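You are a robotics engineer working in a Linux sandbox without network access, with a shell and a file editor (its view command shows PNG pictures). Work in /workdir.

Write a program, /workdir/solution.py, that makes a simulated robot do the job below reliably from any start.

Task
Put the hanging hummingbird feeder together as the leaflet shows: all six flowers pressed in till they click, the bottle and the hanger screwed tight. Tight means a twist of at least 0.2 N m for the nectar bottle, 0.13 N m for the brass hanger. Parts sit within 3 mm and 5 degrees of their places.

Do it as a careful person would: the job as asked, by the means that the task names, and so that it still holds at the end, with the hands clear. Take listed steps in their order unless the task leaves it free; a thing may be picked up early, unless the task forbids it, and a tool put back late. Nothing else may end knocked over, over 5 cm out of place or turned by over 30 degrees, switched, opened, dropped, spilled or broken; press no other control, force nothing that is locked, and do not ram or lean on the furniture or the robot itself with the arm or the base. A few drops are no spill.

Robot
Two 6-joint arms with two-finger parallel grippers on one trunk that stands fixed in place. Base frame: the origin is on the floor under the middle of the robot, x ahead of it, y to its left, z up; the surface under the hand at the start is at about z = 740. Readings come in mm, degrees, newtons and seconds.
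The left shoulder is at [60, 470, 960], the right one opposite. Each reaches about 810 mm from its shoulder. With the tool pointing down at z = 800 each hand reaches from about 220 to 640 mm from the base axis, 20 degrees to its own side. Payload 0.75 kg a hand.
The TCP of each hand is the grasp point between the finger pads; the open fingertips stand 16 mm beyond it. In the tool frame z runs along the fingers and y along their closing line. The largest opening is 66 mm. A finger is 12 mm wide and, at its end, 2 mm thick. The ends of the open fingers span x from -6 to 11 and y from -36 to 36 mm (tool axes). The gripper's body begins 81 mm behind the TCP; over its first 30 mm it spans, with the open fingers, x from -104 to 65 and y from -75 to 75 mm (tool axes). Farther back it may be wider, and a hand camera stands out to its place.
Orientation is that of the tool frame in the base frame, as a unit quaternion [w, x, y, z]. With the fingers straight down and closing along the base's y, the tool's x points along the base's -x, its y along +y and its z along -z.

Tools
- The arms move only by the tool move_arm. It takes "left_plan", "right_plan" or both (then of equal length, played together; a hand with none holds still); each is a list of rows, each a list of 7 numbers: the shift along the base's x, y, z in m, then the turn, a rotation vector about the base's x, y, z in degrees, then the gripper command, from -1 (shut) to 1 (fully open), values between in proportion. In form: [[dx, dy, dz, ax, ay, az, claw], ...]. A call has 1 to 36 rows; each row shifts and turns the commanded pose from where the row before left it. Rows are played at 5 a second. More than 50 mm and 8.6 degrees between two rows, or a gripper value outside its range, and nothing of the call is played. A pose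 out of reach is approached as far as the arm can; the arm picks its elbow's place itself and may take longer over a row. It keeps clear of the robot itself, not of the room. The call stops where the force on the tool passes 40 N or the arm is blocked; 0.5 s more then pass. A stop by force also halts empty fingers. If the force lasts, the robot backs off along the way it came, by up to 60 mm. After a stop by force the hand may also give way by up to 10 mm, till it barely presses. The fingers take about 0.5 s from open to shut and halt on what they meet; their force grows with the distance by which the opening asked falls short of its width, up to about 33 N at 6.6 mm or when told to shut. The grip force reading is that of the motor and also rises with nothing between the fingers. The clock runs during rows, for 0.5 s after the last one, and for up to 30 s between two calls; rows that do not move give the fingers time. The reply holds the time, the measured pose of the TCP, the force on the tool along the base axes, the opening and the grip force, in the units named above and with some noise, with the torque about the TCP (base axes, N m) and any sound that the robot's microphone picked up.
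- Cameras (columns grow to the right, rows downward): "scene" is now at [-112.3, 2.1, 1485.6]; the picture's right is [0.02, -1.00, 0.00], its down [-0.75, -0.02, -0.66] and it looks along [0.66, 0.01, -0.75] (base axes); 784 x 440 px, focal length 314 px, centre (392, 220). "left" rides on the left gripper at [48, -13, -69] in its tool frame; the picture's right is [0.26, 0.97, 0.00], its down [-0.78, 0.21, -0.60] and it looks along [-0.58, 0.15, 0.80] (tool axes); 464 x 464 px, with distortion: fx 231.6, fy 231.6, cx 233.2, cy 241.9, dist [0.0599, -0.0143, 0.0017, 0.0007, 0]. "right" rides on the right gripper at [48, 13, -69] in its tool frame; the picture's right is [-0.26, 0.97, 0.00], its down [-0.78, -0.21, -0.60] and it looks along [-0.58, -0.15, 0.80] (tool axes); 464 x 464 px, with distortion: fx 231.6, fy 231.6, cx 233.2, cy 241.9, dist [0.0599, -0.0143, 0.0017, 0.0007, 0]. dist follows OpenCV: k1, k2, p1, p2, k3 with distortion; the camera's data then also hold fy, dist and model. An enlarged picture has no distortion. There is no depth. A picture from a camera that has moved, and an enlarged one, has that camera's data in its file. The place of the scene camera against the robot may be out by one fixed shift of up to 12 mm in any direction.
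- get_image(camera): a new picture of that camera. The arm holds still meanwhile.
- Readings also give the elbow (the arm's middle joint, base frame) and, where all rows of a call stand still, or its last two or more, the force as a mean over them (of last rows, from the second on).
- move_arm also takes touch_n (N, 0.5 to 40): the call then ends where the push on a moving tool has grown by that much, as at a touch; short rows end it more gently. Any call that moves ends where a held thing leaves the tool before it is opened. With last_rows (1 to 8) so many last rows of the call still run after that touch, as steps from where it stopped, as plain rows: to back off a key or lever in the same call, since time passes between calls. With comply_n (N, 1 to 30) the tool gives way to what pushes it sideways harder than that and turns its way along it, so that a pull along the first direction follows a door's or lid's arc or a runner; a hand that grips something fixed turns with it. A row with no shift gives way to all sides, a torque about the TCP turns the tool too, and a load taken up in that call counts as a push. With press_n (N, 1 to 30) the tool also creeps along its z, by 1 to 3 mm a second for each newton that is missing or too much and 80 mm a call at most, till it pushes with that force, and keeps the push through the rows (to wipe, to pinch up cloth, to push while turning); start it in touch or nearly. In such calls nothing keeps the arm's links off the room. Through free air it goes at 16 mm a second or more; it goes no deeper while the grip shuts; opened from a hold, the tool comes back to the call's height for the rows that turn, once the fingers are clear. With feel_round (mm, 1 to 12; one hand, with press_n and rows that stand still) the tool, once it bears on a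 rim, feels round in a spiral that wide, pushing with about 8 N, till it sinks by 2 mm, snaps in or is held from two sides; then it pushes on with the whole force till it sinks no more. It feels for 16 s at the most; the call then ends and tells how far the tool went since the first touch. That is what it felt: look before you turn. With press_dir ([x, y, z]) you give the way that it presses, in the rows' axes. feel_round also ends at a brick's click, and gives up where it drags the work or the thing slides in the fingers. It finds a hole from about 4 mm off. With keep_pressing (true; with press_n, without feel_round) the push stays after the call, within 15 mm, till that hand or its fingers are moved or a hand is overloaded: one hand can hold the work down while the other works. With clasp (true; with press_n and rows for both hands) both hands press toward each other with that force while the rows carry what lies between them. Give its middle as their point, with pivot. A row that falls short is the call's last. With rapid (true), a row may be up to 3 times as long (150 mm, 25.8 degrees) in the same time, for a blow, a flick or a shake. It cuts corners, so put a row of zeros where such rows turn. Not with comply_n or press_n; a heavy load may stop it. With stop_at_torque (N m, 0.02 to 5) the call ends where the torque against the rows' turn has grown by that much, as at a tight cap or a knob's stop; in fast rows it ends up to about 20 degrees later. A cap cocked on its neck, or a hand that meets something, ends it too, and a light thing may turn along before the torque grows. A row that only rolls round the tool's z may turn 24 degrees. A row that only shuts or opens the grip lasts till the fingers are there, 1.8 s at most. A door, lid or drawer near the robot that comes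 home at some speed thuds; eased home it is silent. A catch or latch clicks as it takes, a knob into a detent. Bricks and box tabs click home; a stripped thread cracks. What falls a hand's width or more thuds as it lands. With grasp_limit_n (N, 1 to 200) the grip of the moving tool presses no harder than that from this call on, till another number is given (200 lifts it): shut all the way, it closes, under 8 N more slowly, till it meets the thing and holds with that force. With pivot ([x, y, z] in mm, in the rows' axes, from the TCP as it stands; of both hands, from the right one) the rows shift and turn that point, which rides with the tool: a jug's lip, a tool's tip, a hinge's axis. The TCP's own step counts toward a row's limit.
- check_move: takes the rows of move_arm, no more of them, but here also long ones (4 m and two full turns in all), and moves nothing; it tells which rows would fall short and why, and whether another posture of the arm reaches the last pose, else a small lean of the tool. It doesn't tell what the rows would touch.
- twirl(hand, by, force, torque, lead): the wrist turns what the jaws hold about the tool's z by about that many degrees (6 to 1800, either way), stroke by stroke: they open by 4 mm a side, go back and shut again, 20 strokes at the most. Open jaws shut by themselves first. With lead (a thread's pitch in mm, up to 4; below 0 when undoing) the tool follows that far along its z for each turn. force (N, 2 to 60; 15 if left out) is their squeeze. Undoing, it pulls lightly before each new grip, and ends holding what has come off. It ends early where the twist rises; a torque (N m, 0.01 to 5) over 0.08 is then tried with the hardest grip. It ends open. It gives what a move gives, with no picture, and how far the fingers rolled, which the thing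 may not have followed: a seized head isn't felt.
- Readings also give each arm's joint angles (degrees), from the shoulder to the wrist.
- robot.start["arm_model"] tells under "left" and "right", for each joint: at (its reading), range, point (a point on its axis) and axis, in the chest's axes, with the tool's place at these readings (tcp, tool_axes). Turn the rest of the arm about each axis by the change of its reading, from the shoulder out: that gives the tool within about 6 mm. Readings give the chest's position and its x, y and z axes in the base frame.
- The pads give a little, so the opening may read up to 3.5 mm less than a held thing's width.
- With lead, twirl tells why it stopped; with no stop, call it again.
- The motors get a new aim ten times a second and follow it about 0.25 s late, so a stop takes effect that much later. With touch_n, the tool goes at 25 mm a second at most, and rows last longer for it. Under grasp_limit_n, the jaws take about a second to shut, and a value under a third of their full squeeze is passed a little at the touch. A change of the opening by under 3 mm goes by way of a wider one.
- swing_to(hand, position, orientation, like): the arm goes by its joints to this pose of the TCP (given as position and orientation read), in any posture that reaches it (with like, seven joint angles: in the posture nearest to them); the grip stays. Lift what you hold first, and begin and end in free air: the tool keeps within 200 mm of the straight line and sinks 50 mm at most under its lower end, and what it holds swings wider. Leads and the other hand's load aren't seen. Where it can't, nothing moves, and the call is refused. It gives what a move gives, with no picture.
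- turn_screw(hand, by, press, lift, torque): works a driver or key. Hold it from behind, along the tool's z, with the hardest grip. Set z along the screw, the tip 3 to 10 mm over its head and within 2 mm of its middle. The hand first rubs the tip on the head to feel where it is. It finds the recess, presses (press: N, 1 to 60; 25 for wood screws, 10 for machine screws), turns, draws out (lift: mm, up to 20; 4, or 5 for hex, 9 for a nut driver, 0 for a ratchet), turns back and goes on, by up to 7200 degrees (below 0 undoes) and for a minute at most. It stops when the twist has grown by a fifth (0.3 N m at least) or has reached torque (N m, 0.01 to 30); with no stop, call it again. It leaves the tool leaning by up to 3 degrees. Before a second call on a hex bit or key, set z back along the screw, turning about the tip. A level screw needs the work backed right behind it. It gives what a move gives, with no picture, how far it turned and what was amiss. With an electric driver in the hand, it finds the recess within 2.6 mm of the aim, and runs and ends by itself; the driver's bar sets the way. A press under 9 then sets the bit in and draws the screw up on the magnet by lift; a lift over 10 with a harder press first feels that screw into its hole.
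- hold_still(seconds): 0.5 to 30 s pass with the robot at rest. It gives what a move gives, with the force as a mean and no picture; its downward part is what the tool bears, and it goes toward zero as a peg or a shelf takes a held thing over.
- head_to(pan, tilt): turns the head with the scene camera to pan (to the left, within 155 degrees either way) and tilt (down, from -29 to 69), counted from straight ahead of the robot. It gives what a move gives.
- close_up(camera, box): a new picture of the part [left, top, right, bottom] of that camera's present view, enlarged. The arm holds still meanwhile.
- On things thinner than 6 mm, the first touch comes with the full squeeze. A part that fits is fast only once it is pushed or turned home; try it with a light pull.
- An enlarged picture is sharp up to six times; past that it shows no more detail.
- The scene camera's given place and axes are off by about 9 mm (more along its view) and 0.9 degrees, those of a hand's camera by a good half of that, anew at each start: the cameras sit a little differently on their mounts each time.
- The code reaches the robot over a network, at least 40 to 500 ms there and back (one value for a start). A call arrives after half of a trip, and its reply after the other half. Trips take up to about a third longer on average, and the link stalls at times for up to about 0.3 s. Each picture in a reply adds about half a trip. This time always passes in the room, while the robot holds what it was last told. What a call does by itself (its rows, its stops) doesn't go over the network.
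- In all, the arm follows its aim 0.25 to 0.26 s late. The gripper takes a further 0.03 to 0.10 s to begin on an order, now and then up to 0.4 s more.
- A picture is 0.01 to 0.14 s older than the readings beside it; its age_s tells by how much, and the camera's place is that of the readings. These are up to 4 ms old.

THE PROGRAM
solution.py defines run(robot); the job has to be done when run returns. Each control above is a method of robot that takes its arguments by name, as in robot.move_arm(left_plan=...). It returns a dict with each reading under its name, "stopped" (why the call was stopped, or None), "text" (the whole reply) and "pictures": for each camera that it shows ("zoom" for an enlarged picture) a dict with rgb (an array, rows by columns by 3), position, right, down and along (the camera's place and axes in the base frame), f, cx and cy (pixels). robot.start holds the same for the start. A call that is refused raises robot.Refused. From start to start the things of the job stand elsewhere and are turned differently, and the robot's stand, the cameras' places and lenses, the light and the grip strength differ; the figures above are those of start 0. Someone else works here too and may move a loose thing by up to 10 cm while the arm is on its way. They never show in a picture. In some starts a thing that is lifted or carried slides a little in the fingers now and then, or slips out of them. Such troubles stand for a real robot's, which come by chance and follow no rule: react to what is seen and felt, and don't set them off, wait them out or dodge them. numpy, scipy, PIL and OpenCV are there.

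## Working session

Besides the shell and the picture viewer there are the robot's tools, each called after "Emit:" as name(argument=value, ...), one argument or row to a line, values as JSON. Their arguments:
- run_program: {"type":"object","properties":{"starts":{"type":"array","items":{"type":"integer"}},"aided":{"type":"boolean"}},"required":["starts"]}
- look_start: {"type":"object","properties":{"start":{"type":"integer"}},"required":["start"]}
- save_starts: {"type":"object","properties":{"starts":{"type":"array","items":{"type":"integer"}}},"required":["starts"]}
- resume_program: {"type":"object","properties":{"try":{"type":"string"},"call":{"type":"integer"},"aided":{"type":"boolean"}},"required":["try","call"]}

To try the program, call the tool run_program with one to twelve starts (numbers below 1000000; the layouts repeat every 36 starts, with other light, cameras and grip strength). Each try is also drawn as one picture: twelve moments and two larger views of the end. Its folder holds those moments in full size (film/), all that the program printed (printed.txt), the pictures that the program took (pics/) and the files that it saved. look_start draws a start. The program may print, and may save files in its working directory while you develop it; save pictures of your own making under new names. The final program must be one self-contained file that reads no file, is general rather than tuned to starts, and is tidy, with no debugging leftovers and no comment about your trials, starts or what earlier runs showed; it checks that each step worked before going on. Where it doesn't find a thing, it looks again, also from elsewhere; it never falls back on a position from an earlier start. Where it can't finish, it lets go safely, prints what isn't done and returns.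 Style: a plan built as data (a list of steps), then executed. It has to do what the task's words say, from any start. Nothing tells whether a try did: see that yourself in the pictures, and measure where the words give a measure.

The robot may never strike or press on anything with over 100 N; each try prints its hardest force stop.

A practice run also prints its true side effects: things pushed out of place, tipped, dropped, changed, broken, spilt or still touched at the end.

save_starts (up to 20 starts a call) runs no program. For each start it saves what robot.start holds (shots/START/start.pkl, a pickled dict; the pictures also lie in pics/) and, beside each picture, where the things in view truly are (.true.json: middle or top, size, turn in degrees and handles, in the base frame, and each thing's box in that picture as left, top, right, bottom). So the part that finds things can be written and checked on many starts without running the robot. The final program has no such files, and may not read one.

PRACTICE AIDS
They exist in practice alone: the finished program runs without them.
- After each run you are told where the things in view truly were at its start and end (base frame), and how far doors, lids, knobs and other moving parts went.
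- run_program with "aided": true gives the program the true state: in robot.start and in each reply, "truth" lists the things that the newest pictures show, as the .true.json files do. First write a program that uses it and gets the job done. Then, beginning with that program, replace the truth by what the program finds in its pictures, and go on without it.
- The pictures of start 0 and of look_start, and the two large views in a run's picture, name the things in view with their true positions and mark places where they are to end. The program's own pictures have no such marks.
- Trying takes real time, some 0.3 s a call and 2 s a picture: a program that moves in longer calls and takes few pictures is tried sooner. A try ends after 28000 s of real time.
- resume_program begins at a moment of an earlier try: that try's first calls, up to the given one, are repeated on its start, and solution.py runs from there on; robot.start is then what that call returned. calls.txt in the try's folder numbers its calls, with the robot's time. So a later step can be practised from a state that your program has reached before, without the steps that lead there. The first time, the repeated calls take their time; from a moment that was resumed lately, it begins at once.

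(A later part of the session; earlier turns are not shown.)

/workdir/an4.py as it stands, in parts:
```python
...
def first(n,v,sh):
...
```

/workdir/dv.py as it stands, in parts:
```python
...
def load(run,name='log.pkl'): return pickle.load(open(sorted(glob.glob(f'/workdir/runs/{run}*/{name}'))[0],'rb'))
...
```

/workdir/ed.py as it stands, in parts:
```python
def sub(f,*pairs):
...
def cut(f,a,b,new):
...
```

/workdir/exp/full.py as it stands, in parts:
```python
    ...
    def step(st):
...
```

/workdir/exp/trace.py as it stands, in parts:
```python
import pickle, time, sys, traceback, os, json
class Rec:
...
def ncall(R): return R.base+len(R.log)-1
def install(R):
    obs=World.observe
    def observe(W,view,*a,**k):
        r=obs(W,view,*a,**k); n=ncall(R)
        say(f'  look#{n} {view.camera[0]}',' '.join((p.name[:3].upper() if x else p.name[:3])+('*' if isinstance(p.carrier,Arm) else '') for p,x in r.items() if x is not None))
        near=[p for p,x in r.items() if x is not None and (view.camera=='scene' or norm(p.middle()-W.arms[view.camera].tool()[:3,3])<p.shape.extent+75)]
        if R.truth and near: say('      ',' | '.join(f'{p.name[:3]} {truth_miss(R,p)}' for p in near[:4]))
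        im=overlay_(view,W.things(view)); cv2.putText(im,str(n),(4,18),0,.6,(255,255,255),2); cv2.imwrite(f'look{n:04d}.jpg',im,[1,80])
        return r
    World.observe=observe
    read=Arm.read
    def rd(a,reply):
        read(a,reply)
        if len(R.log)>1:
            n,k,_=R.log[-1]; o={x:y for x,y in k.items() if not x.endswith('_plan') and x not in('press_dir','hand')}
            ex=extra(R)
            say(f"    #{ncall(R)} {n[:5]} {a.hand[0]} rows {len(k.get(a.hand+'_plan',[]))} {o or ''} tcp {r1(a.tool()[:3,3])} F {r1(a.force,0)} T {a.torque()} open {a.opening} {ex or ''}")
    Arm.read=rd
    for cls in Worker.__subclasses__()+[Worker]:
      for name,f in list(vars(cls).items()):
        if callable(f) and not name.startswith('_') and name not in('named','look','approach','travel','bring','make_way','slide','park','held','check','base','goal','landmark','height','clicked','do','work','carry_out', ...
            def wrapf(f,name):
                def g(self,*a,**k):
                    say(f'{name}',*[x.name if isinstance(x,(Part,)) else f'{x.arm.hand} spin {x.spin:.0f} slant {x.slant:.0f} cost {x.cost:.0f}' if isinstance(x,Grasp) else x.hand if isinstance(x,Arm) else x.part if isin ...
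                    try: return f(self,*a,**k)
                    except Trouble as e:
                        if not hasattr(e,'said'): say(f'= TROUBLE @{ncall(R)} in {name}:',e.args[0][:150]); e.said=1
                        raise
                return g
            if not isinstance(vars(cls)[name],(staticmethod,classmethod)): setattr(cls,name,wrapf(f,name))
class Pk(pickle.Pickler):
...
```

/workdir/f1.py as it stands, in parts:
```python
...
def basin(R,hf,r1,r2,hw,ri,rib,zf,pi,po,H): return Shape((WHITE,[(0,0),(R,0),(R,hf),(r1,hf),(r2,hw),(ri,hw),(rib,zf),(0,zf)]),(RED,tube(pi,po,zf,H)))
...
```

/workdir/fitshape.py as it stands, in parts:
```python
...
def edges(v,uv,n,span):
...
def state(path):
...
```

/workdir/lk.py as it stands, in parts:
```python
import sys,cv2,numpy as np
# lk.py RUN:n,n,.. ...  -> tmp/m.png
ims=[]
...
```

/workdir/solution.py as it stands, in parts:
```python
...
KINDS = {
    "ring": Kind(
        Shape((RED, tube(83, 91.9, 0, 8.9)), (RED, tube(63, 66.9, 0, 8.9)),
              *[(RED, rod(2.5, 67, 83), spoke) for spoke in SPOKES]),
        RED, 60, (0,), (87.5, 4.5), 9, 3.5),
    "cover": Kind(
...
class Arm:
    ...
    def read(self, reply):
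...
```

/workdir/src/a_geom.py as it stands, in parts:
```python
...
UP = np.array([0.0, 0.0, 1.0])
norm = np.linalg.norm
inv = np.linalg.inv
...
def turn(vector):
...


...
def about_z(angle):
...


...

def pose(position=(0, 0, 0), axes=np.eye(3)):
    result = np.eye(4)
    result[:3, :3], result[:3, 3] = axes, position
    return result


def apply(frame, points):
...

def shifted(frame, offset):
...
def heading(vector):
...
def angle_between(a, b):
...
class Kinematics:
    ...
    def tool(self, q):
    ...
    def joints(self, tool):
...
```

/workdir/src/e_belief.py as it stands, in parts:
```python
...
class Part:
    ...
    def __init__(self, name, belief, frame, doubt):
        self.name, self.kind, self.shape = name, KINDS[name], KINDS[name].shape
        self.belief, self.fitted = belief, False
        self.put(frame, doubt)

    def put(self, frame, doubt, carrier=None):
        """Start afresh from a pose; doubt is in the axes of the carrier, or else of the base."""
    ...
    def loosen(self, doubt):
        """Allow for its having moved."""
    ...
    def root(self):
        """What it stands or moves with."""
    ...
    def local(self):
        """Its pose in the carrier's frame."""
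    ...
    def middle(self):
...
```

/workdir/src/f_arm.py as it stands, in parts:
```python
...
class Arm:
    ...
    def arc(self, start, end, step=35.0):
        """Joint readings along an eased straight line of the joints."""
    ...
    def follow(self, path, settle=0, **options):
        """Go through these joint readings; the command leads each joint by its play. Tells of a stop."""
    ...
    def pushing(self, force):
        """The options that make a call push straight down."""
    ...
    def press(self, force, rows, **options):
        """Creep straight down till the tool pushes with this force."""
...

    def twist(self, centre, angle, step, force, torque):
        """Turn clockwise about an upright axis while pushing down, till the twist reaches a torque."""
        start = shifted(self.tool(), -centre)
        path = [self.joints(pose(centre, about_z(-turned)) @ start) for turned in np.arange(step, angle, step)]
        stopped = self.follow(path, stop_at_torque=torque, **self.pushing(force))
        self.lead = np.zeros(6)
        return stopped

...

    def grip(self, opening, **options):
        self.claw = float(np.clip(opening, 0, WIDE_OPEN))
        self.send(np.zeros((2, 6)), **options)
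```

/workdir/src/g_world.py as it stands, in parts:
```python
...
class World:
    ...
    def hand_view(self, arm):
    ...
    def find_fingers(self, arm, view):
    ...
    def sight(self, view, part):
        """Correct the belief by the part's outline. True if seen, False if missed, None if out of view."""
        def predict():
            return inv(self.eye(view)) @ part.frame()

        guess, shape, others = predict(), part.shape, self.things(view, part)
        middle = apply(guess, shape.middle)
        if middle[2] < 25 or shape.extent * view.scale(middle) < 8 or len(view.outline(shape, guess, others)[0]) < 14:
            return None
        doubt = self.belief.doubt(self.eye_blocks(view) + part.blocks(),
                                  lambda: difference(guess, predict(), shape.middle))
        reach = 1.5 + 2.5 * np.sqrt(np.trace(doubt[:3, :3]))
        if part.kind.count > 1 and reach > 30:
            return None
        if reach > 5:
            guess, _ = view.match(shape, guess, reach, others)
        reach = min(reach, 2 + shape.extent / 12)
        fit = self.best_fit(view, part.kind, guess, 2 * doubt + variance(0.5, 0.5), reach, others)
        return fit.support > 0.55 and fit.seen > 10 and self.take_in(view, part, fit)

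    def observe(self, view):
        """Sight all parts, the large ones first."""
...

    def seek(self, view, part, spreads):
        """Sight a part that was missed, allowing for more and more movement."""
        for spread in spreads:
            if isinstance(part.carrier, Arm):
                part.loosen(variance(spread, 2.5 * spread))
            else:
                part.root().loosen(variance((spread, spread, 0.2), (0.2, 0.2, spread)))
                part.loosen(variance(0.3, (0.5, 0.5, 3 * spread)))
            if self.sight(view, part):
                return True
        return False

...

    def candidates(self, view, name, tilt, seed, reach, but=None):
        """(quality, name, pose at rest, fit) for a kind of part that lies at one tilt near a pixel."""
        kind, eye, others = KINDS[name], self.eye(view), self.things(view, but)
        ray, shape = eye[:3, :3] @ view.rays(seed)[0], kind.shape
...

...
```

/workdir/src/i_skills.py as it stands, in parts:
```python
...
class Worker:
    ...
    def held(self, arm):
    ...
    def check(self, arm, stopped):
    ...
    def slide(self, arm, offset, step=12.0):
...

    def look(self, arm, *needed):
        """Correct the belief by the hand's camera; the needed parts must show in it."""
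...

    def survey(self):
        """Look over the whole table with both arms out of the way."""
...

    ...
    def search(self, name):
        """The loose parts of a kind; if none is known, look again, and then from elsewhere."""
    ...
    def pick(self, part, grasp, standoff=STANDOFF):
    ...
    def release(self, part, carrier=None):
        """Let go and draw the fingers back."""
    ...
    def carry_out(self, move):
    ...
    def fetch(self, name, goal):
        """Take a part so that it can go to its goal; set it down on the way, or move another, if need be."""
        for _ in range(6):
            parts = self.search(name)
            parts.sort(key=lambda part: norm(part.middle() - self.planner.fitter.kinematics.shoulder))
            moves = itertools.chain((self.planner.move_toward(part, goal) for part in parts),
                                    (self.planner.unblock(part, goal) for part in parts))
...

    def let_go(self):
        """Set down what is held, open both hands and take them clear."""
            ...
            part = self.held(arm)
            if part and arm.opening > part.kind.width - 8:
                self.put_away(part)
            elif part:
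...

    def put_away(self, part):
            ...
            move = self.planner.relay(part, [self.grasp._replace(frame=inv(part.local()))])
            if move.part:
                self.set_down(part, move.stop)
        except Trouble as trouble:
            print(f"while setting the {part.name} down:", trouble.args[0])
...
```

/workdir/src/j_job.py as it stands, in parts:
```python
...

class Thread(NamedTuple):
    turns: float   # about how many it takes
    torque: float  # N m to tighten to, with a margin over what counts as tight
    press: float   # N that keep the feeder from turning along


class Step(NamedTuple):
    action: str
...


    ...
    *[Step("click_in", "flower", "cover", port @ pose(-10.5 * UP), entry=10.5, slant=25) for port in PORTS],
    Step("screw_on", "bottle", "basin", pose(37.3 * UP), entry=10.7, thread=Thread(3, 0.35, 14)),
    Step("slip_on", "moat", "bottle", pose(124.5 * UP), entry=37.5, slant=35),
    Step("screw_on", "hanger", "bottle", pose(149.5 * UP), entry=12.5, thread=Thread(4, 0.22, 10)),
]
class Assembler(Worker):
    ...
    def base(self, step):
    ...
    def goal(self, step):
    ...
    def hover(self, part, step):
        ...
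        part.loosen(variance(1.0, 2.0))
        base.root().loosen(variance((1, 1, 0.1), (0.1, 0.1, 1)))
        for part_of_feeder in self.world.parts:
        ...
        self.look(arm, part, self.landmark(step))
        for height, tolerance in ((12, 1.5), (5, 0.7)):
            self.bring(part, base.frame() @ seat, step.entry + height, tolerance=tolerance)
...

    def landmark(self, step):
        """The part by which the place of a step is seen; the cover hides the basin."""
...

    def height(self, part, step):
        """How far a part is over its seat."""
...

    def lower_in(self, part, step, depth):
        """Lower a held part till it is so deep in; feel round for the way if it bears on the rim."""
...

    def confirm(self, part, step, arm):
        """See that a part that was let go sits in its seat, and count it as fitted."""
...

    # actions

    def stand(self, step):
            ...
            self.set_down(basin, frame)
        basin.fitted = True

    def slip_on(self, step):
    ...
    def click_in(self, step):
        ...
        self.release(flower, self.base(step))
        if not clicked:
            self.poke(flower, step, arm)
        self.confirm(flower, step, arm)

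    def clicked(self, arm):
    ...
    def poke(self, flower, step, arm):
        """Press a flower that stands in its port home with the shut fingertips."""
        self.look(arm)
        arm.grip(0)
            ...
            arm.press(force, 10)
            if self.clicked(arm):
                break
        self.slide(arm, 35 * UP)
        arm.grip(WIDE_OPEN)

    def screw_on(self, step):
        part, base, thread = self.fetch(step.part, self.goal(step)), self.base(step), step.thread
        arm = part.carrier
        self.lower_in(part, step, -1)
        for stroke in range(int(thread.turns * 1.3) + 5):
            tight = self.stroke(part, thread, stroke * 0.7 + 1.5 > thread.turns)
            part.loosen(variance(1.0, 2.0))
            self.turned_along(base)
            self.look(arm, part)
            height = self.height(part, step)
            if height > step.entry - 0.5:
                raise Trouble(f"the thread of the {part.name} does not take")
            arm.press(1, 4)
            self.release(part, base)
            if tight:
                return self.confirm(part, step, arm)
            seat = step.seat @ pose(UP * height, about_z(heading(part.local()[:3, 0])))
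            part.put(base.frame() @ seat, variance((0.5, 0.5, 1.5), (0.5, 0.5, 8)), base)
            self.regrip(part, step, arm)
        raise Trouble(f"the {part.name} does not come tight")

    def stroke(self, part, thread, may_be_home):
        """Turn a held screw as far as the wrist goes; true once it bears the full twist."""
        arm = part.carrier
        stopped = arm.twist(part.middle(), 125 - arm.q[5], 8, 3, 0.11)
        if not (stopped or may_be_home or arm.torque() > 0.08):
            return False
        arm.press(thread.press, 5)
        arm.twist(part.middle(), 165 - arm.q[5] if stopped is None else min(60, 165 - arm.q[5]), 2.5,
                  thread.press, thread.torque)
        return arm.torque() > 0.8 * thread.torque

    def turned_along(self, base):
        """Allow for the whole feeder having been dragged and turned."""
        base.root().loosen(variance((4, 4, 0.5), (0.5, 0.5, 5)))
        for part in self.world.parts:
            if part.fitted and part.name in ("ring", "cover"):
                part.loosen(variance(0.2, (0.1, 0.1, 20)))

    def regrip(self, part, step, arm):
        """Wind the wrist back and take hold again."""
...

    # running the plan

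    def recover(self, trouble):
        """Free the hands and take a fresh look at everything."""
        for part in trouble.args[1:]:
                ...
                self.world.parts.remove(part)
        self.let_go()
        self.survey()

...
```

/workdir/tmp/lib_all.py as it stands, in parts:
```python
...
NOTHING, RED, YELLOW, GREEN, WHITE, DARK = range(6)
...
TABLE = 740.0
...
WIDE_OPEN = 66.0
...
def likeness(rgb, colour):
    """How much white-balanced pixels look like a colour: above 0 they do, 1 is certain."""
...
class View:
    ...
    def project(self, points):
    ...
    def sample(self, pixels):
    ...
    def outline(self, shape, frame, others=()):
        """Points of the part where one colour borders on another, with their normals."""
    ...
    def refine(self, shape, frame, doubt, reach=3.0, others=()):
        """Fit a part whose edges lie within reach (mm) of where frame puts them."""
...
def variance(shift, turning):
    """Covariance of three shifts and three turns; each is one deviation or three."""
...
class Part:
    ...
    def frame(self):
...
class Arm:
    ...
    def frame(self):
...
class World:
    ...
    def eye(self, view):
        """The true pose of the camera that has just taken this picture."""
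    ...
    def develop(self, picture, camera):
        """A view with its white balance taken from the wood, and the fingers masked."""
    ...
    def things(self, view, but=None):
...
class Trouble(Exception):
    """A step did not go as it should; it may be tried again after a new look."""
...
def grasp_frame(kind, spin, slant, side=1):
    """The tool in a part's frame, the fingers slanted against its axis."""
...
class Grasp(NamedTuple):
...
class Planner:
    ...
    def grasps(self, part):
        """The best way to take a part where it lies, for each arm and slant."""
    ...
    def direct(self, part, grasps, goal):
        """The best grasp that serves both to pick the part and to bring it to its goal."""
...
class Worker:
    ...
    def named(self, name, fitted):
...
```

```bash
cd /workdir; cat > t10.py <<'E'
from fitshape import *
import json
from PIL import Image
w,k=state('runs/023_start10/state153.pkl'); W=w.world; a=w.arms[0]
cam=(a.kinematics.tool(a.q)@a.mount)[:3,3]
f=min(glob.glob('runs/023_start10/pics/*_left.json'),key=lambda f:norm(cam-json.load(open(f))['position'])); print(f)
pic=json.load(open(f)); pic['rgb']=np.array(Image.open(f[:-4]+'png').convert('RGB')); v=W.develop(pic,'left')
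p=w.named('cover',True)[0]; g=inv(W.eye(v))@p.frame(); o=W.things(v,p)
fit=v.refine(p.shape,g,variance(2,2),4,o); print(fit.support,fit.seen)
P,n,s=v.outline(p.shape,fit.frame,o); uv=v.project(apply(fit.frame,P)); off,found=v.edges(uv,n,s,2.5)
im=cv2.resize(np.clip(v.rgb,0,255).astype(np.uint8)[100:340,110:370,::-1],None,fx=4,fy=4,interpolation=cv2.INTER_CUBIC)
for u,f_,o_ in zip(uv,found,off): cv2.circle(im,tuple(np.round((u-(110,100)+.5)*4).astype(int)),2,(0,255,0) if f_ and abs(o_)<1.2 else (0,255,255) if f_ else (255,0,0),-1)
cv2.imwrite('tmp/m.png',im)
E
python3 t10.py
```

```text
runs/023_start10/pics/179_left.json
0.9166666666666666 55
```

View /workdir/tmp/m.png

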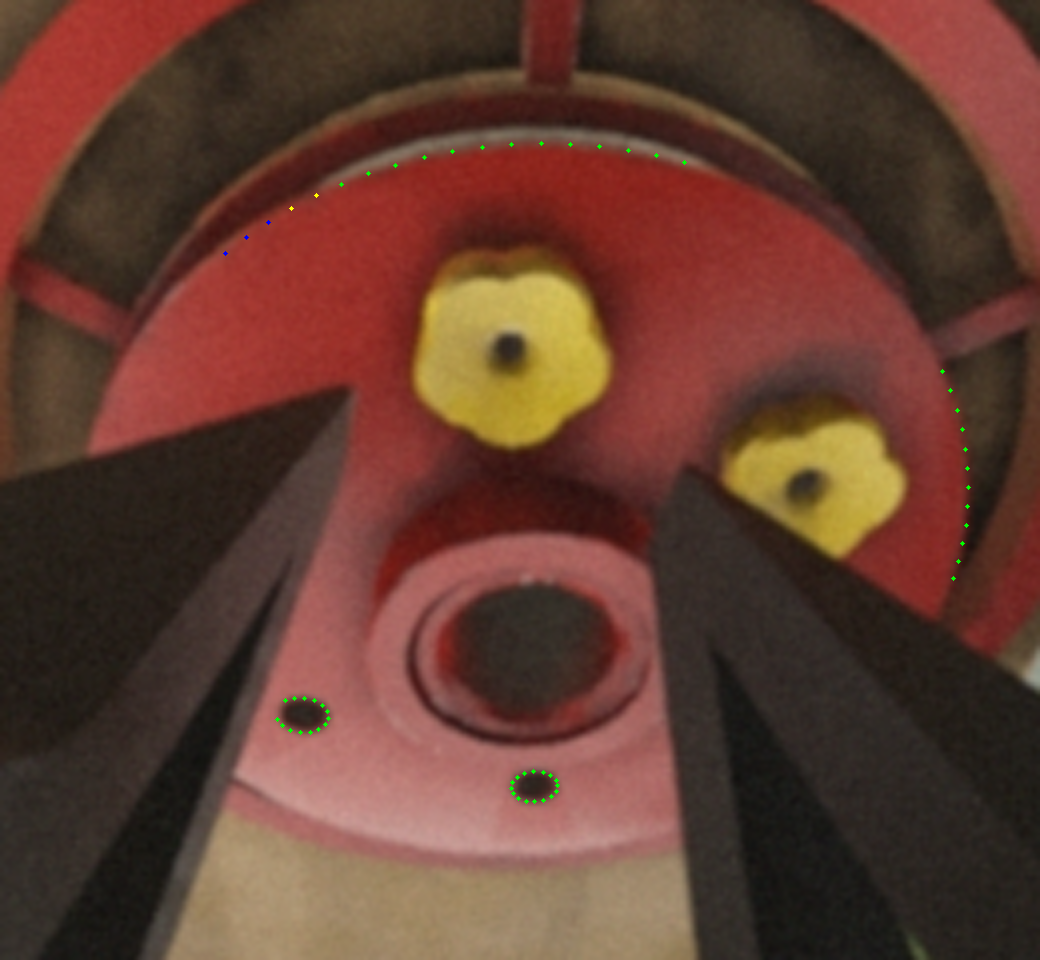

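```bash
cd /workdir; cat src/h_plan.py
```

```text
# ------------------------------------------------------------------ planning

class Trouble(Exception):
    """A step did not go as it should; it may be tried again after a new look."""


@functools.cache
def gripper_points(opening):
    """Points on the skin of the hand in the tool frame, and the berth that each should be given."""
    fingers = [(x, side * (opening / 2 + y), 16 - back)
               for back in (0, 4, 8, 12, 17, 23, 30, 38, 47, 57, 68, 80) for side in (-1, 1)
               for x in np.linspace(max(-2.2 - 0.36 * back, -28), min(7.6 + 0.21 * back, 28), 4)
               for y in np.linspace(0, min(2.3 + 0.42 * back, 36), 3)]
    camera = [(x, y, z) for x, z in ((38, -76), (47, -69), (56, -63), (65, -75), (65, -95)) for y in range(-28, 29, 14)]
    rail = grid(np.linspace(-38, 38, 5), np.linspace(-75, 75, 11), (-81, -115)).reshape(-1, 3)
    bracket = grid(np.linspace(-104, -50, 4), np.linspace(-36, 36, 5), (-81, -115, -150)).reshape(-1, 3)
    wrist = grid((-45, 0, 45), (-45, 0, 45), (-150, -185, -220)).reshape(-1, 3)
    points = np.r_[fingers, camera, rail, bracket, wrist]
    return points, np.clip((-points[:, 2] - 20) / 10, 0, 5)


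def grasp_frame(kind, spin, slant, side=1):
    """The tool in a part's frame, the fingers slanted against its axis."""
    radius, height = kind.grip
    height -= kind.sag * abs(np.sin(np.radians(slant)))
    bite = kind.bite + 3 * abs(np.sin(np.radians(slant)))
    tip = FINGERTIP * (not kind.screwed, 1, 1)
    return pose(axes=about_z(spin)) @ pose((0, side * radius, height), about_y(180 - slant)) @ pose(UP * bite - tip)


class Grasp(NamedTuple):
    cost: float
    arm: Arm
    frame: np.ndarray
    spin: float
    slant: float
    side: int
    opening: float
    sunk: float = 0.0  # how far the fingertips have to go into a hole


class Goal(NamedTuple):
    """Where a part is to go at any turn about its axis, the slant allowed, and a cost of the tool's pose."""
    frame: np.ndarray
    slant: float
    liking: Callable = lambda arm, tool: 0.0

    def frames(self):
        return [self.frame @ pose(UP * 4, about_z(angle)) for angle in range(0, 360, 15)]


class Move(NamedTuple):
    """A grasp of a part, and where it is to be set down unless it can go straight to its goal."""
    cost: float
    part: Part = None
    grasp: Grasp = None
    stop: np.ndarray = None


NO_MOVE = Move(np.inf)


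class Planner:
    """Chooses grasps, places and paths that are in reach and clear of everything known."""

    TILTS = (0, 12, -12, 24, -24, 34, -34, 39, -39, 44, -44, 49, -49, 54, 60, 70, 80, 90)

    def __init__(self, world):
        self.world, self.site, self.fitter, self.ignored = world, None, None, None

    # clearance

    def obstacles(self, but=None):
        return [(part.shape, inv(part.frame())) for part in self.world.parts
                if part is not but and part is not self.ignored and not isinstance(part.root(), Arm)]

    def gaps(self, points, berth, obstacles):
        """The least distance of these points from each thing nearby."""
        gaps = [(points[:, 2] - berth).min() - TABLE, (self.world.wall_distance(points) - berth).min()]
        low = points[:, 2] - berth < TABLE + 125
        if low.any():
            gaps += [(slab.distance(points[low]) - berth[low]).min() for slab in [ROBOT_DECK, *self.world.slabs]]
        for shape, into in obstacles:
            local = apply(into, points)
            near = ((local - shape.middle) ** 2).sum(1) < (shape.extent + berth + 30) ** 2
            if near.any():
                gaps.append((shape.distance(local[near]) - berth[near]).min())
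        return np.array(gaps)

    def arm_gaps(self, arm, tool, opening, obstacles):
        points, berth = gripper_points(round(opening))
        shoulder, elbow, wrist = arm.kinematics.links(arm.kinematics.joints(tool))
        links = np.r_[np.linspace(shoulder, elbow, 8)[4:], np.linspace(elbow, wrist, 8)[1:]]
        return self.gaps(np.r_[apply(tool, points), links], np.r_[berth, [38] * len(links)], obstacles)

    def strain(self, arm, tool):
        """The cost of a posture; infinite out of reach."""
        slack = min(arm.slack(tool), arm.slack(shifted(tool, 25 * UP)) + 2)
        if slack < 2:
            return np.inf
        slant = angle_between(tool[:3, 2], -UP)
        return max(0.0, 16 - slack) + 0.3 * slant + 0.02 * abs(arm.kinematics.joints(tool)[5])

    def crowding(self, arm, tool, opening, obstacles):
        """The cost of the things close to a pose of the hand; infinite if it would touch."""
        gaps = self.arm_gaps(arm, tool, opening, obstacles)
        return np.inf if gaps.min() < 0.3 else 0.5 * (np.clip(7 - gaps, 0, 7) ** 2).sum()

    # grasps

    def grasps(self, part):
        """The best way to take a part where it lies, for each arm and slant."""
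        kind, frame, obstacles = part.kind, part.frame(), self.obstacles()
        up, tilt, solid = frame[2, :3], tilt_of(frame), not kind.grip[0]
        if 15 < tilt < 165:
            spins = [(heading(-up), tilt), (heading(up), -tilt)]
        else:
            spins = [(spin, 0 if tilt < 90 else 180) for spin in np.arange(0, 360, 12)]
        hull = apply(frame, part.shape.hull)
        rim, grasps = float(self.world.floor(part.middle()[None], 14)[0]), []
        in_hole = any((hole.aside(hull) < 3).all() for hole in self.world.holes)
        for arm, lean, side in itertools.product(self.world.arms.values(), self.TILTS, (1,) if solid else (1, -1)):
            options, best = [], {}
            for (spin, slope), higher in itertools.product(spins, (0, 0.8 * kind.bite)[:1 + solid * (abs(lean) > 30)]):
                slant = wrap(slope + lean)
                grasp = grasp_frame(kind, spin, slant, side)
                tip = apply(frame @ grasp, FINGER_EDGE[:3] * (1, 0, 1))[:, 2].min()
                lack = max(higher, hull[:, 2].min() + 2.5 - tip) * solid
                grasp, sunk = shifted(grasp, up * lack), max(0.0, rim + 1 - tip - lack) * in_hole
                options.append((self.strain(arm, frame @ grasp) + 3 * lack + 5 * sunk, spin, slant, grasp, sunk))
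            options.sort(key=lambda option: option[0])
            for (strain, spin, slant, grasp, sunk), gap in itertools.product(options, (6, 3.5)):
                cost, opening = strain + 3 * (6 - gap), min(WIDE_OPEN, kind.width + 2 * gap)
                limit, tool = best[slant].cost if slant in best else np.inf, shifted(frame @ grasp, UP * sunk)
                if cost < limit and (cost := cost + self.crowding(arm, tool, opening, obstacles)) < limit:
                    best[slant] = Grasp(cost, arm, grasp, spin, slant, side, opening, sunk)
            grasps += best.values()
        return sorted(grasps, key=lambda grasp: grasp.cost)

    def placing(self, part, arm, grasp, frames, liking=lambda arm, tool: 0.0, limit=np.inf):
        """The cheapest of these poses of a held part, as (cost, pose); grasp is the tool in its frame."""
        obstacles, best = self.obstacles(part), (np.inf, None)
        options = [(self.strain(arm, frame @ grasp) + liking(arm, frame @ grasp), frame) for frame in frames]
        for strain, frame in sorted(options, key=lambda option: option[0]):
            if strain < limit:
                cost = strain + self.crowding(arm, frame @ grasp, min(WIDE_OPEN, part.kind.width + 8), obstacles)
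                if cost < limit:
                    best, limit = (cost, frame), cost
        return best

    def direct(self, part, grasps, goal):
        """The best grasp that serves both to pick the part and to bring it to its goal."""
        best = NO_MOVE
        for grasp in grasps:
            cost = grasp.cost + 0.5 * abs(grasp.slant)
            if abs(grasp.slant) <= goal.slant and cost < best.cost:
                cost += self.placing(part, grasp.arm, grasp.frame, goal.frames(), goal.liking)[0]
                best = Move(cost, part, grasp) if cost < best.cost else best
        return best

    # places on the table

    def room_at(self, spots, part, radius, ignore=()):
        """How much room is left round a circle at each of these spots."""
        room = np.full(len(spots), np.inf)
        for slab in self.world.slabs:
            rise = slab.top[2, 3] - spots[:, 2]
            span = radius if rise.max() > 10 else min(radius, part.shape.radius + 14)
            room = np.minimum(room, np.where(rise > 1, slab.aside(spots) - span + 6, np.inf))
        for other in self.world.parts:
            if other is not part and other not in ignore and not isinstance(other.root(), Arm):
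                reach = other.shape.radius if tilt_of(other.frame()) < 15 else other.shape.extent
                room = np.minimum(room, norm(spots[:, :2] - other.middle()[:2], axis=1) - reach - radius)
        return room

    def free_spots(self, part, radius, ignore=()):
        """Level places with that much room, each with the room that is left over."""
        spots, foot = MAP[::4, ::4].reshape(-1, 3).copy(), part.shape.radius + 8
        spots[:, 2] = self.world.floor(spots)
        level = (self.world.floor(spots, foot) == self.world.floor(spots, -foot)) & (spots[:, 2] < TABLE + 10)
        room = np.minimum(self.room_at(spots, part, radius, ignore), self.world.room[::4, ::4].ravel() - radius)
        return spots[level & (room > 0)], room[level & (room > 0)]

    def relay(self, part, grasps, away=None):
        """A move to a place on the table from where the fitting hand can take the part upright."""
        spots, room = self.free_spots(part, part.shape.radius + 14)
        reach = norm(spots[:, :2] - self.fitter.kinematics.shoulder[:2], axis=1)
        costs = (np.clip(reach - 490, 0, None) * 0.3 + np.clip(reach - 560, 0, None) + np.clip(270 - reach, 0, None)
                 + 0.4 * np.clip(45 - room, 0, None) + 0.02 * norm(spots - part.middle(), axis=1))
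        keep_off = 125 + part.shape.radius + 60 * (part.shape.height > 100)
        for place in [self.site] + [away] * (away is not None):
            costs += 5 * np.clip(keep_off - norm(spots[:, :2] - place[:2], axis=1), 0, None)
        best, tilt = NO_MOVE, tilt_of(part.frame())
        leans = [(0, 0)] + [(lean, 2 * lean) for lean in (12, 24) if lean <= part.kind.rights] + [(90, 150)] * (tilt > 150)
        for grasp, (lean, extra) in itertools.product(grasps, leans):
            lean *= np.sign(grasp.slant)
            slope = abs(grasp.slant - lean)
            if slope > (50 if part.shape.height < 100 else 90):
                continue
            span = norm(spots[:, :2] - grasp.arm.kinematics.shoulder[:2], axis=1)
            within = np.flatnonzero(span < 580 + 200 * np.sin(np.radians(slope)))
            for index in within[np.argsort(costs[within])][:48:4]:
                cost = grasp.cost + extra + costs[index]
                if cost + 0.3 * slope < best.cost:
                    rest = self.world.lowered(part.shape, pose(spots[index], about_y(lean) @ about_z(-grasp.spin)))
                    frames = [pose(rest[:3, 3], about_z(yaw) @ rest[:3, :3]) for yaw in range(0, 360, 15)]
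                    more, frame = self.placing(part, grasp.arm, grasp.frame, frames, limit=best.cost - cost)
                    best = Move(cost + more, part, grasp, frame) if more < np.inf else best
        return best

    def move_toward(self, part, goal):
        """The next move that brings a part to its goal or nearer to it."""
        grasps = self.grasps(part)
        move = self.direct(part, grasps, goal)
        upright = self.placing(part, self.fitter, grasp_frame(part.kind, 0, 0), goal.frames(), goal.liking)[0]
        if move.cost > upright + 70:
            relay = self.relay(part, grasps)
            if relay.cost + upright + 70 < move.cost:
                before, after = (norm(at[:2, 3] - self.fitter.kinematics.shoulder[:2]) for at in (part.frame(), relay.stop))
                return relay if after < max(575, before - 40) or tilt_of(part.frame()) > 15 else move
        return move

    def unblock(self, part, goal):
        """A move of the loose part that stands in the way of this one."""
        others = [other for other in self.world.parts if other is not part and not other.fitted]
        for other in sorted(others, key=lambda other: norm(other.middle() - part.middle()) - 2 * other.shape.extent):
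            self.ignored = other
            freed = self.move_toward(part, goal).part
            self.ignored = None
            if freed and (move := self.relay(other, self.grasps(other), part.middle())).part:
                return move
        return NO_MOVE

    def in_the_way(self, part, sites):
        """Whether a small part would be under the ring at these sites, or too near it to be taken."""
        hull = apply(part.frame(), part.shape.hull[::5])
        return norm(sites[:, None, :2] - hull[:, :2], axis=2).min(1) < 97 + 30 * (tilt_of(part.frame()) > 60)

    def choose_site(self, basin):
        """The place for the feeder, with room for the ring, and the hand that will fit the parts."""
        small = [part for part in self.world.parts if part.shape.radius < 30]
        spots, room = self.free_spots(basin, 100, small)
        here = basin.frame()[None, :3, 3]
        spots, room = np.r_[here, spots], np.r_[self.room_at(here, basin, 94, small), room]
        costs = 0.3 * np.clip(30 - room, 0, None) + 0.03 * norm(spots - here, axis=1)
        costs[0] += -25 + 40 * max(0.0, -room[0]) + 200 * (tilt_of(basin.frame()) > 3)
        for part in small:
            costs += 60 * self.in_the_way(part, spots)
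        costs += np.clip(170 - self.world.wall_distance(spots), 0, None)
        options = []
        for arm in self.world.arms.values():
            reach = norm(spots[:, :2] - arm.kinematics.shoulder[:2], axis=1)
            total = costs + np.clip(reach - 490, 0, None) * 0.6 + np.clip(reach - 535, 0, None) * 5
            total += np.clip(260 - reach, 0, None) + 0.4 * sum(
                max(0.0, norm((part.middle() - arm.kinematics.shoulder)[:2]) - 700)
                for part in self.world.parts if part.shape.radius > 60)
            options.append((total.min(), arm, spots[total.argmin()]))
        _, self.fitter, self.site = min(options, key=lambda option: option[0])

    # paths

    def route(self, arm, goal, berth=22.0):
        """Joint readings for a way up, across and down to a pose, no higher than need be."""
        start, obstacles = arm.tool(), self.obstacles()
        cargo = [apply(inv(start) @ part.frame(), part.shape.hull) for part in self.world.parts if part.root() is arm]
        best = (-np.inf, None)
        for first, last in sorted(itertools.product(range(0, 281, 35), repeat=2), key=sum):
            ends = [shifted(start, UP * first), shifted(goal, UP * last)]
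            if any(rise and end[2, 3] > 1130 for rise, end in zip((first, last), ends)):
                continue
            up = arm.line(start, ends[0], 25) if first else [arm.q]
            over = np.clip(arm.joints(ends[1]), *arm.kinematics.LIMITS.T)
            across, least = arm.arc(up[-1], over), np.inf
            for q in across[:-1]:
                tool = arm.tool(q)
                gaps = [self.arm_gaps(arm, tool, max(arm.opening, arm.claw), obstacles)]
                gaps += [self.gaps(apply(tool, hull), np.zeros(len(hull)), obstacles) for hull in cargo]
                least = min(least, np.concatenate(gaps).min())
                if least <= best[0]:
                    break
            if least > best[0]:
                best = (least + 1, up + across + (arm.line(ends[1], goal, 25) if last else []))
            if least > berth:
                break
        return best[1]
```

```bash
cd /workdir; cat > tmp/e1.py <<'E'
import sys; sys.path.insert(0,'/workdir')
from ed import *
sub('e_belief.py','self.belief, self.fitted = belief, False','self.belief, self.fitted, self.threaded = belief, False, False')
cut('f_arm.py','    def twist(','    def grip(','''    def twist(self, centre, angle, step, force):
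        """Turn clockwise about an upright axis while pushing down."""
        start, count = shifted(self.tool(), -centre), int(np.ceil(angle / step))
        path = [self.joints(pose(centre, about_z(-angle * (k + 1) / count)) @ start) for k in range(count)]
        return self.follow(path, **self.pushing(force))

    def torque(self):
        """The twist that the wrist bears against a clockwise turn."""
        return -self.kinematics.tool(self.q)[:3, 2] @ self.reply[self.hand + "_ft_torque"]

''')
cut('g_world.py','    def seek(','    def candidates(','''    def jolt(self, shift, spin):
        """Allow for the feeder having been pushed about, and its ring and cover turned."""
        for part in self.parts:
            if part.fitted and part.name in ("basin", "ring", "cover"):
                part.loosen(variance((0.1, 0.1, 0), (0, 0, spin)) if part.carrier else variance((shift, shift, 0), 0))

    def seek(self, view, part, spreads):
        """Sight a part that was missed, allowing for more and more movement."""
        for spread in spreads:
            if part.fitted:
                self.jolt(spread, min(3 * spread, 25))
            elif part.carrier:
                part.loosen(variance(spread, 2.5 * spread))
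            else:
                part.loosen(variance((spread, spread, 0.4), (0.5, 0.5, 3 * spread)))
            if self.sight(view, part):
                return True
        return False

    def landmarks(self):
        """The large parts of the feeder, the largest first."""
        marks = [part for part in self.parts if part.fitted and part.shape.radius > 20]
        return sorted(marks, key=lambda part: -part.shape.extent)

    def review(self, view):
        """Find the feeder again, and forget the loose parts that are not where they were."""
        if any(self.seek(view, mark, (3, 45)) for mark in self.landmarks()):
            self.jolt(1, 20)
        seen = self.observe(view)
        for cover in (mark for mark in self.landmarks() if mark.name == "cover"):
            self.count_ports(view, cover)
        self.parts[:] = [part for part in self.parts if part.fitted or isinstance(part.carrier, Arm)
                         or seen[part] or self.seek(view, part, (3,))]

    def count_ports(self, view, cover):
        """Of the six turns at which the cover looks the same, take the one that has the flowers right."""
        petals = [apply(part.local(), (x, y, 17)) for part in self.parts if part.carrier is cover
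                  for x, y in ((7, 0), (0, 7), (-7, 0), (0, -7))]
        if petals:
            turns = [pose(axes=about_z(angle)) for angle in range(0, 360, 60)]
            pixels = view.project(np.array([apply(inv(self.eye(view)) @ cover.frame() @ spin, petals) for spin in turns]))
            yellow = (likeness(view.sample(pixels), YELLOW) > 0).sum(1)
            if yellow.max() > yellow[0] + 2:
                cover.anchored = cover.anchored @ turns[yellow.argmax()]

''')
sub('g_world.py','''        if middle[2] < 25 or shape.extent''','''        if view.camera == "scene" and isinstance(part.carrier, Arm):
            return None
        if middle[2] < 25 or shape.extent''')
cut('i_skills.py','    def look(','    def survey(','''    def look(self, arm, part=None, marks=()):
        """Correct the belief by the hand's camera; the part must show in it, and one of the marks."""
        view = self.world.hand_view(arm)
        if arm.opening > 30 and not self.held(arm):
            self.world.find_fingers(arm, view)
        seen = self.world.observe(view)
        for group in filter(None, (part and [part], marks)):
            if not (any(map(seen.get, group)) or any(self.world.seek(view, one, (2, 5)) for one in group)):
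                raise Trouble(f"the {group[0].name} is not where it was", group[0])
        return seen

''')
sub('i_skills.py','''        for _ in range(6):
            parts = self.search(name)
            parts.sort(key=lambda part: norm(part.middle() - self.planner.fitter.kinematics.shoulder))
''','''        for part in self.named(name, False):
            if part.carrier in self.arms:
                return part
        for _ in range(6):
            parts = sorted(self.search(name), key=lambda part: norm(part.middle() - goal.frame[:3, 3]))
''','''            if part and arm.opening > part.kind.width - 8:
''','''            if part and part.threaded:
                part.put(part.frame(), variance(3.0, 3.0), self.named("basin", True)[0])
            elif part and arm.opening > part.kind.width - 8:
''')
cut('j_job.py','class Thread','class Step','''class Thread(NamedTuple):
    strokes: int   # about how many of the wrist it takes
    torque: float  # N m to tighten to, with a margin over what counts as tight
    press: float   # N that keep the feeder from turning along


''')
sub('j_job.py','Thread(3, 0.35, 14)','Thread(4, 0.33, 12)','Thread(4, 0.22, 10)','Thread(5, 0.21, 9)',
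'''                if move.part:
                    self.carry_out(move)''','''                if move.part:
                    self.let_go()
                    self.carry_out(move)''')
cut('j_job.py','''        base.root().loosen(variance((1, 1, 0.1)''','''        for height, tolerance''','''        self.world.jolt(1, 3)
        self.look(arm, part, [base] if step.onto == "cover" else self.world.landmarks())
''')
cut('j_job.py','    def landmark(','    def height(','')
cut('j_job.py','    def confirm(','    # actions','''    def seat(self, part, step, doubt, height=0.0):
        """Take a part to be in line with its seat, at the turn that it has."""
        place = self.base(step).frame() @ step.seat
        yaw = heading((inv(place) @ part.frame())[:3, 0])
        part.put(place @ pose(UP * height, about_z(yaw)), doubt, self.base(step))

    def confirm(self, part, step, arm, clicked=False):
        """See that a part that was let go sits in its seat, and count it as fitted."""
        self.seat(part, step, variance((1, 1, 2.5), (2, 2, 6)))
        self.world.jolt(2, 4)
        seen = self.look(arm)[part]
        slant = angle_between(part.frame()[:3, 2], self.base(step).frame()[:3, 2])
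        if seen and not clicked and (self.height(part, step) > 3.5 or slant > 4.5 + 20 / part.shape.radius):
            raise Trouble(f"the {part.name} does not sit in its place")
        self.seat(part, step, variance((0.4, 0.4, 0.1), (0.05, 0.05, 4)))
        part.fitted = True

''')
sub('j_job.py','''        basin.fitted = True
''','''        basin.put(pose((*basin.frame()[:2, 3], TABLE)), variance((2, 2, 0.1), (0.05, 0.05, 0)))
        basin.fitted = True
''','''        if not clicked:
            self.poke(flower, step, arm)
        self.confirm(flower, step, arm)''','''        self.confirm(flower, step, arm, clicked or self.poke(flower, step, arm))''',
'''with the shut fingertips."""
        self.look(arm)''','''with the shut fingertips; true if it clicks."""
        self.world.jolt(2, 4)
        self.look(arm)''','''            if self.clicked(arm):
                break
        self.slide(arm, 35 * UP)
        arm.grip(WIDE_OPEN)
''','''            if clicked := self.clicked(arm):
                break
        self.slide(arm, 35 * UP)
        arm.grip(WIDE_OPEN)
        return clicked
''')
cut('j_job.py','    def screw_on(','    # running the plan','''    def screw_on(self, step):
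        """Start a part on its thread, or go on with one that is started, and turn it till it is tight."""
        part = next((part for part in self.named(step.part, False) if part.threaded), None)
        if part:
            self.pick(part, self.planner.direct(part, self.planner.grasps(part), self.goal(step)).grasp)
        else:
            part = self.fetch(step.part, self.goal(step))
            self.lower_in(part, step, -1)
            part.threaded = True
        arm = part.carrier
        for count in range(step.thread.strokes + 4):
            tight = self.stroke(part, step.thread, count >= step.thread.strokes)
            height = np.clip(self.height(part, step), 0, step.entry)
            arm.press(1, 4)
            self.release(part, self.base(step))
            self.world.jolt(4, 20)
            if tight:
                return self.confirm(part, step, arm)
            self.seat(part, step, variance((0.5, 0.5, 2), (0.3, 0.3, 8)), height)
            self.regrip(part, arm)
        raise Trouble(f"the {part.name} does not come tight")

    def stroke(self, part, thread, due):
        """Turn a held screw as far as the wrist goes; true once it bears the full twist.

        It runs under a light push; where it resists, a harder push keeps the feeder from turning along.
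        """
        arm, force, resists = part.carrier, 3, due
        for _ in range(24):
            if arm.q[5] > 148 or arm.opening < part.kind.width - 4:
                break
            if resists:
                force = min(max(force, 0.5 * thread.press) + 0.25 * thread.press, 1.25 * thread.press)
                arm.press(force, 4)
                self.check(arm, arm.twist(part.middle(), 9, 3, force))
            else:
                force = 3
                self.check(arm, arm.twist(part.middle(), min(48, 155 - arm.q[5]), 8, force))
            if resists and arm.torque() > thread.torque:
                return True
            resists = arm.torque() > 0.06 + 0.005 * force
        return False

    def regrip(self, part, arm):
        """Wind the wrist back and take hold again."""
        arm.claw = WIDE_OPEN
        self.check(arm, arm.follow(arm.arc(arm.q, np.r_[arm.q[:5], -155]), settle=1))
        self.look(arm, part)
        spin = heading(-(inv(part.frame()) @ arm.tool())[:3, 0])
        opening = min(WIDE_OPEN, part.kind.width + 12)
        self.pick(part, Grasp(0, arm, grasp_frame(part.kind, spin, 0), spin, 0, 1, opening), standoff=0)

''')
sub('j_job.py','''        """Free the hands and take a fresh look at everything."""''','''        """Free the hands, unless only the feeder was lost from sight, and take a fresh look at everything."""''',
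'''        self.let_go()
        self.survey()''','''        if not any(part.fitted for part in trouble.args[1:]):
            self.let_go()
        self.survey()''')
E
python3 tmp/e1.py; python3 -c "import dv"; cat src/a_geom.py | sed -n 1,143p | grep -n 'LIMITS\|^def \|    def '
```

```text
24:def turn(vector):
28:def turn_vector(matrix):
32:def about_z(angle):
37:def about_y(angle):
42:def pose(position=(0, 0, 0), axes=np.eye(3)):
48:def apply(frame, points):
52:def shifted(frame, offset):
56:def nudged(frame, change, about=np.zeros(3)):
61:def difference(frame, other, about=np.zeros(3)):
67:def blend(frame, other, share):
71:def grid(*axes):
75:def unit(vector):
79:def heading(vector):
83:def angle_between(a, b):
87:def swing(a, b):
92:def tilt_of(frame):
96:def wrap(angle, period=360.0):
100:def pointing_down(yaw, tilt=0.0):
108:    LIMITS = np.array([[-170, 170], [-95, 66], [21, 168], [-170, 170], [12, 122], [-171, 171]])
110:    def __init__(self, model, chest):
119:    def links(self, q):
124:    def tool(self, q):
128:    def joints(self, tool):
140:    def slack(self, q):
142:        return float(np.min([q - self.LIMITS[:, 0], self.LIMITS[:, 1] - q]))
```

```bash
cd /workdir; cat > tmp/e2.py <<'E'
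import sys; sys.path.insert(0,'/workdir')
from ed import *
sub('j_job.py','''            self.pick(part, self.planner.direct(part, self.planner.grasps(part), self.goal(step)).grasp)
''','''            move = self.planner.direct(part, self.planner.grasps(part), self.goal(step))
            if not move.part:
                raise Trouble(f"the {part.name} cannot be taken again")
            self.pick(part, move.grasp)
''')
s=open('/workdir/exp/trace.py').read()
s=s.replace('''        r=obs(W,view,*a,**k); n=ncall(R)
''','''        n=ncall(R); before=io.BytesIO(); Pk(before).dump(W)
        r=obs(W,view,*a,**k)
        if view.camera!='scene' and any(x is not None and not x and p.name!='basin' and norm(p.middle()-W.arms[view.camera].tool()[:3,3])<p.shape.extent+45 for p,x in r.items()):
            v=copy.copy(view); v.rgb=np.round(view.rgb/W.gains[view.camera]).astype(np.uint8)
            with gzip.open(f'snap{n}.gz','wb',3) as f: f.write(before.getvalue()); Pk(f).dump(v)
''').replace('import pickle,','import io, copy, gzip, pickle,').replace("T {a.torque()}","T {a.torque():.2f}").replace("'landmark',","'seat',")
open('/workdir/exp/trace.py','w').write(s)
E
python3 tmp/e2.py; cat >> fitshape.py <<'E'
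def snap(path):
    import lib_all,gzip
    class U(pickle.Unpickler):
        def persistent_load(s,i):
            if i=='robot': return None
            a,b=i.split(':'); return KINDS[b] if a=='kind' else KINDS[b].shape if a=='shape' else getattr(lib_all,b)
    f=gzip.open(path); W=U(f).load(); v=U(f).load(); v.rgb=v.rgb.astype(np.float32)*np.float32(W.gains[v.camera]); return W,v
E
python3 mk.py exp/trace.py exp/full.py; python3 -m pyflakes solution.py 2>&1 | head; cat t7.py t9.py | head -60
```

```text
python3.13: No module named pyflakes
# plan-level simulation: parts are teleported
from t6 import *
class Sim(Assembler):
    def __init__(s,W): s.world=W; s.planner=Planner(W); s.arms=list(W.arms.values()); s.o=[]
    def carry_out(s,m):
        g=m.grasp; p=m.part; s.g=g
        if m.stop is None: s.o.append(f'{p.name[:3]}:{g.arm.hand[0]}{g.slant:.0f}({m.cost:.0f})'); p.put(g.arm.tool()@inv(g.frame),variance(1,1),g.arm)
        else:
            s.o.append(f'{p.name[:3].upper()}:{g.arm.hand[0]}{g.slant:.0f}({g.cost:.0f})>{norm(m.stop[:2,3]-s.planner.fitter.kinematics.shoulder[:2]):.0f}'+(f'/{tilt_of(m.stop):.0f}' if tilt_of(m.stop)>1 else '')); s.set_down(p,m.stop)
    def set_down(s,p,f): p.put(s.world.lowered(p.shape,pose(f[:3,3],swing(f[:3,2],UP)@f[:3,:3])),variance(1,1))
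    def fit(s,st):
        s.planner.site=s.base(st).frame()[:3,3]
        if st.onto=='basin' and not st.thread: s.clear_site()
        p=s.fetch(st.part,s.goal(st)); p.put(s.base(st).frame()@st.seat,variance(1,1),s.base(st)); p.fitted=True
    slip_on=click_in=screw_on=fit
if __name__=='__main__':
  for s in map(int,sys.argv[1:]):
    W=truth_world(s); W.boards=[]; S=Sim(W); t0=time.time(); b=S.named('basin',False)[0].middle()[:2].round()
    try:
        for st in PLAN: getattr(S,st.action)(st)
    except Trouble as e: S.o.append('!!! '+str(e))
    print(s,b,S.planner.fitter.hand[0],S.planner.site[:2].round(),*S.o,f'{time.time()-t0:.0f}s',flush=True)
from t7 import *
for s,name in ((0,'hanger'),(10,'flower'),(12,'bottle'),(8,'cover')):
    W=truth_world(s); W.boards=[]; S=Sim(W); P=S.planner
    try:
        for st in PLAN: getattr(S,st.action)(st)
    except Trouble as e: pass
    p=S.named(name,False)[0]; G=P.grasps(p)
    print(s,name,p.middle().round(),tilt_of(p.frame()),p.frame()[:3,2],[(g.arm.hand[0],round(g.slant),round(g.cost)) for g in G])
    print('  ',[(q.name[:3],q.middle()[:2].round().tolist()) for q in W.parts if q.carrier is None],[(b.top[:3,3].round().tolist()) for b in W.slabs[:3]])
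    if not G:
        for a in W.arms.values():
            for lean in (0,24,34,39,44,49,-34,-39,-44,-49):
                o=[]
                for spin in range(0,360,6):
                    t=p.frame()@grasp_frame(p.kind,spin,lean)
                    if a.slack(t)>-3: g=P.arm_gaps(a,t,p.kind.width+7,P.obstacles()); o.append((min(g.min(),a.slack(t)-2),a.slack(t),a.slack(shifted(t,25*UP)),g.argmin(),g.min()))
                if o: print('   ',a.hand,lean,np.round(max(o),1))
```

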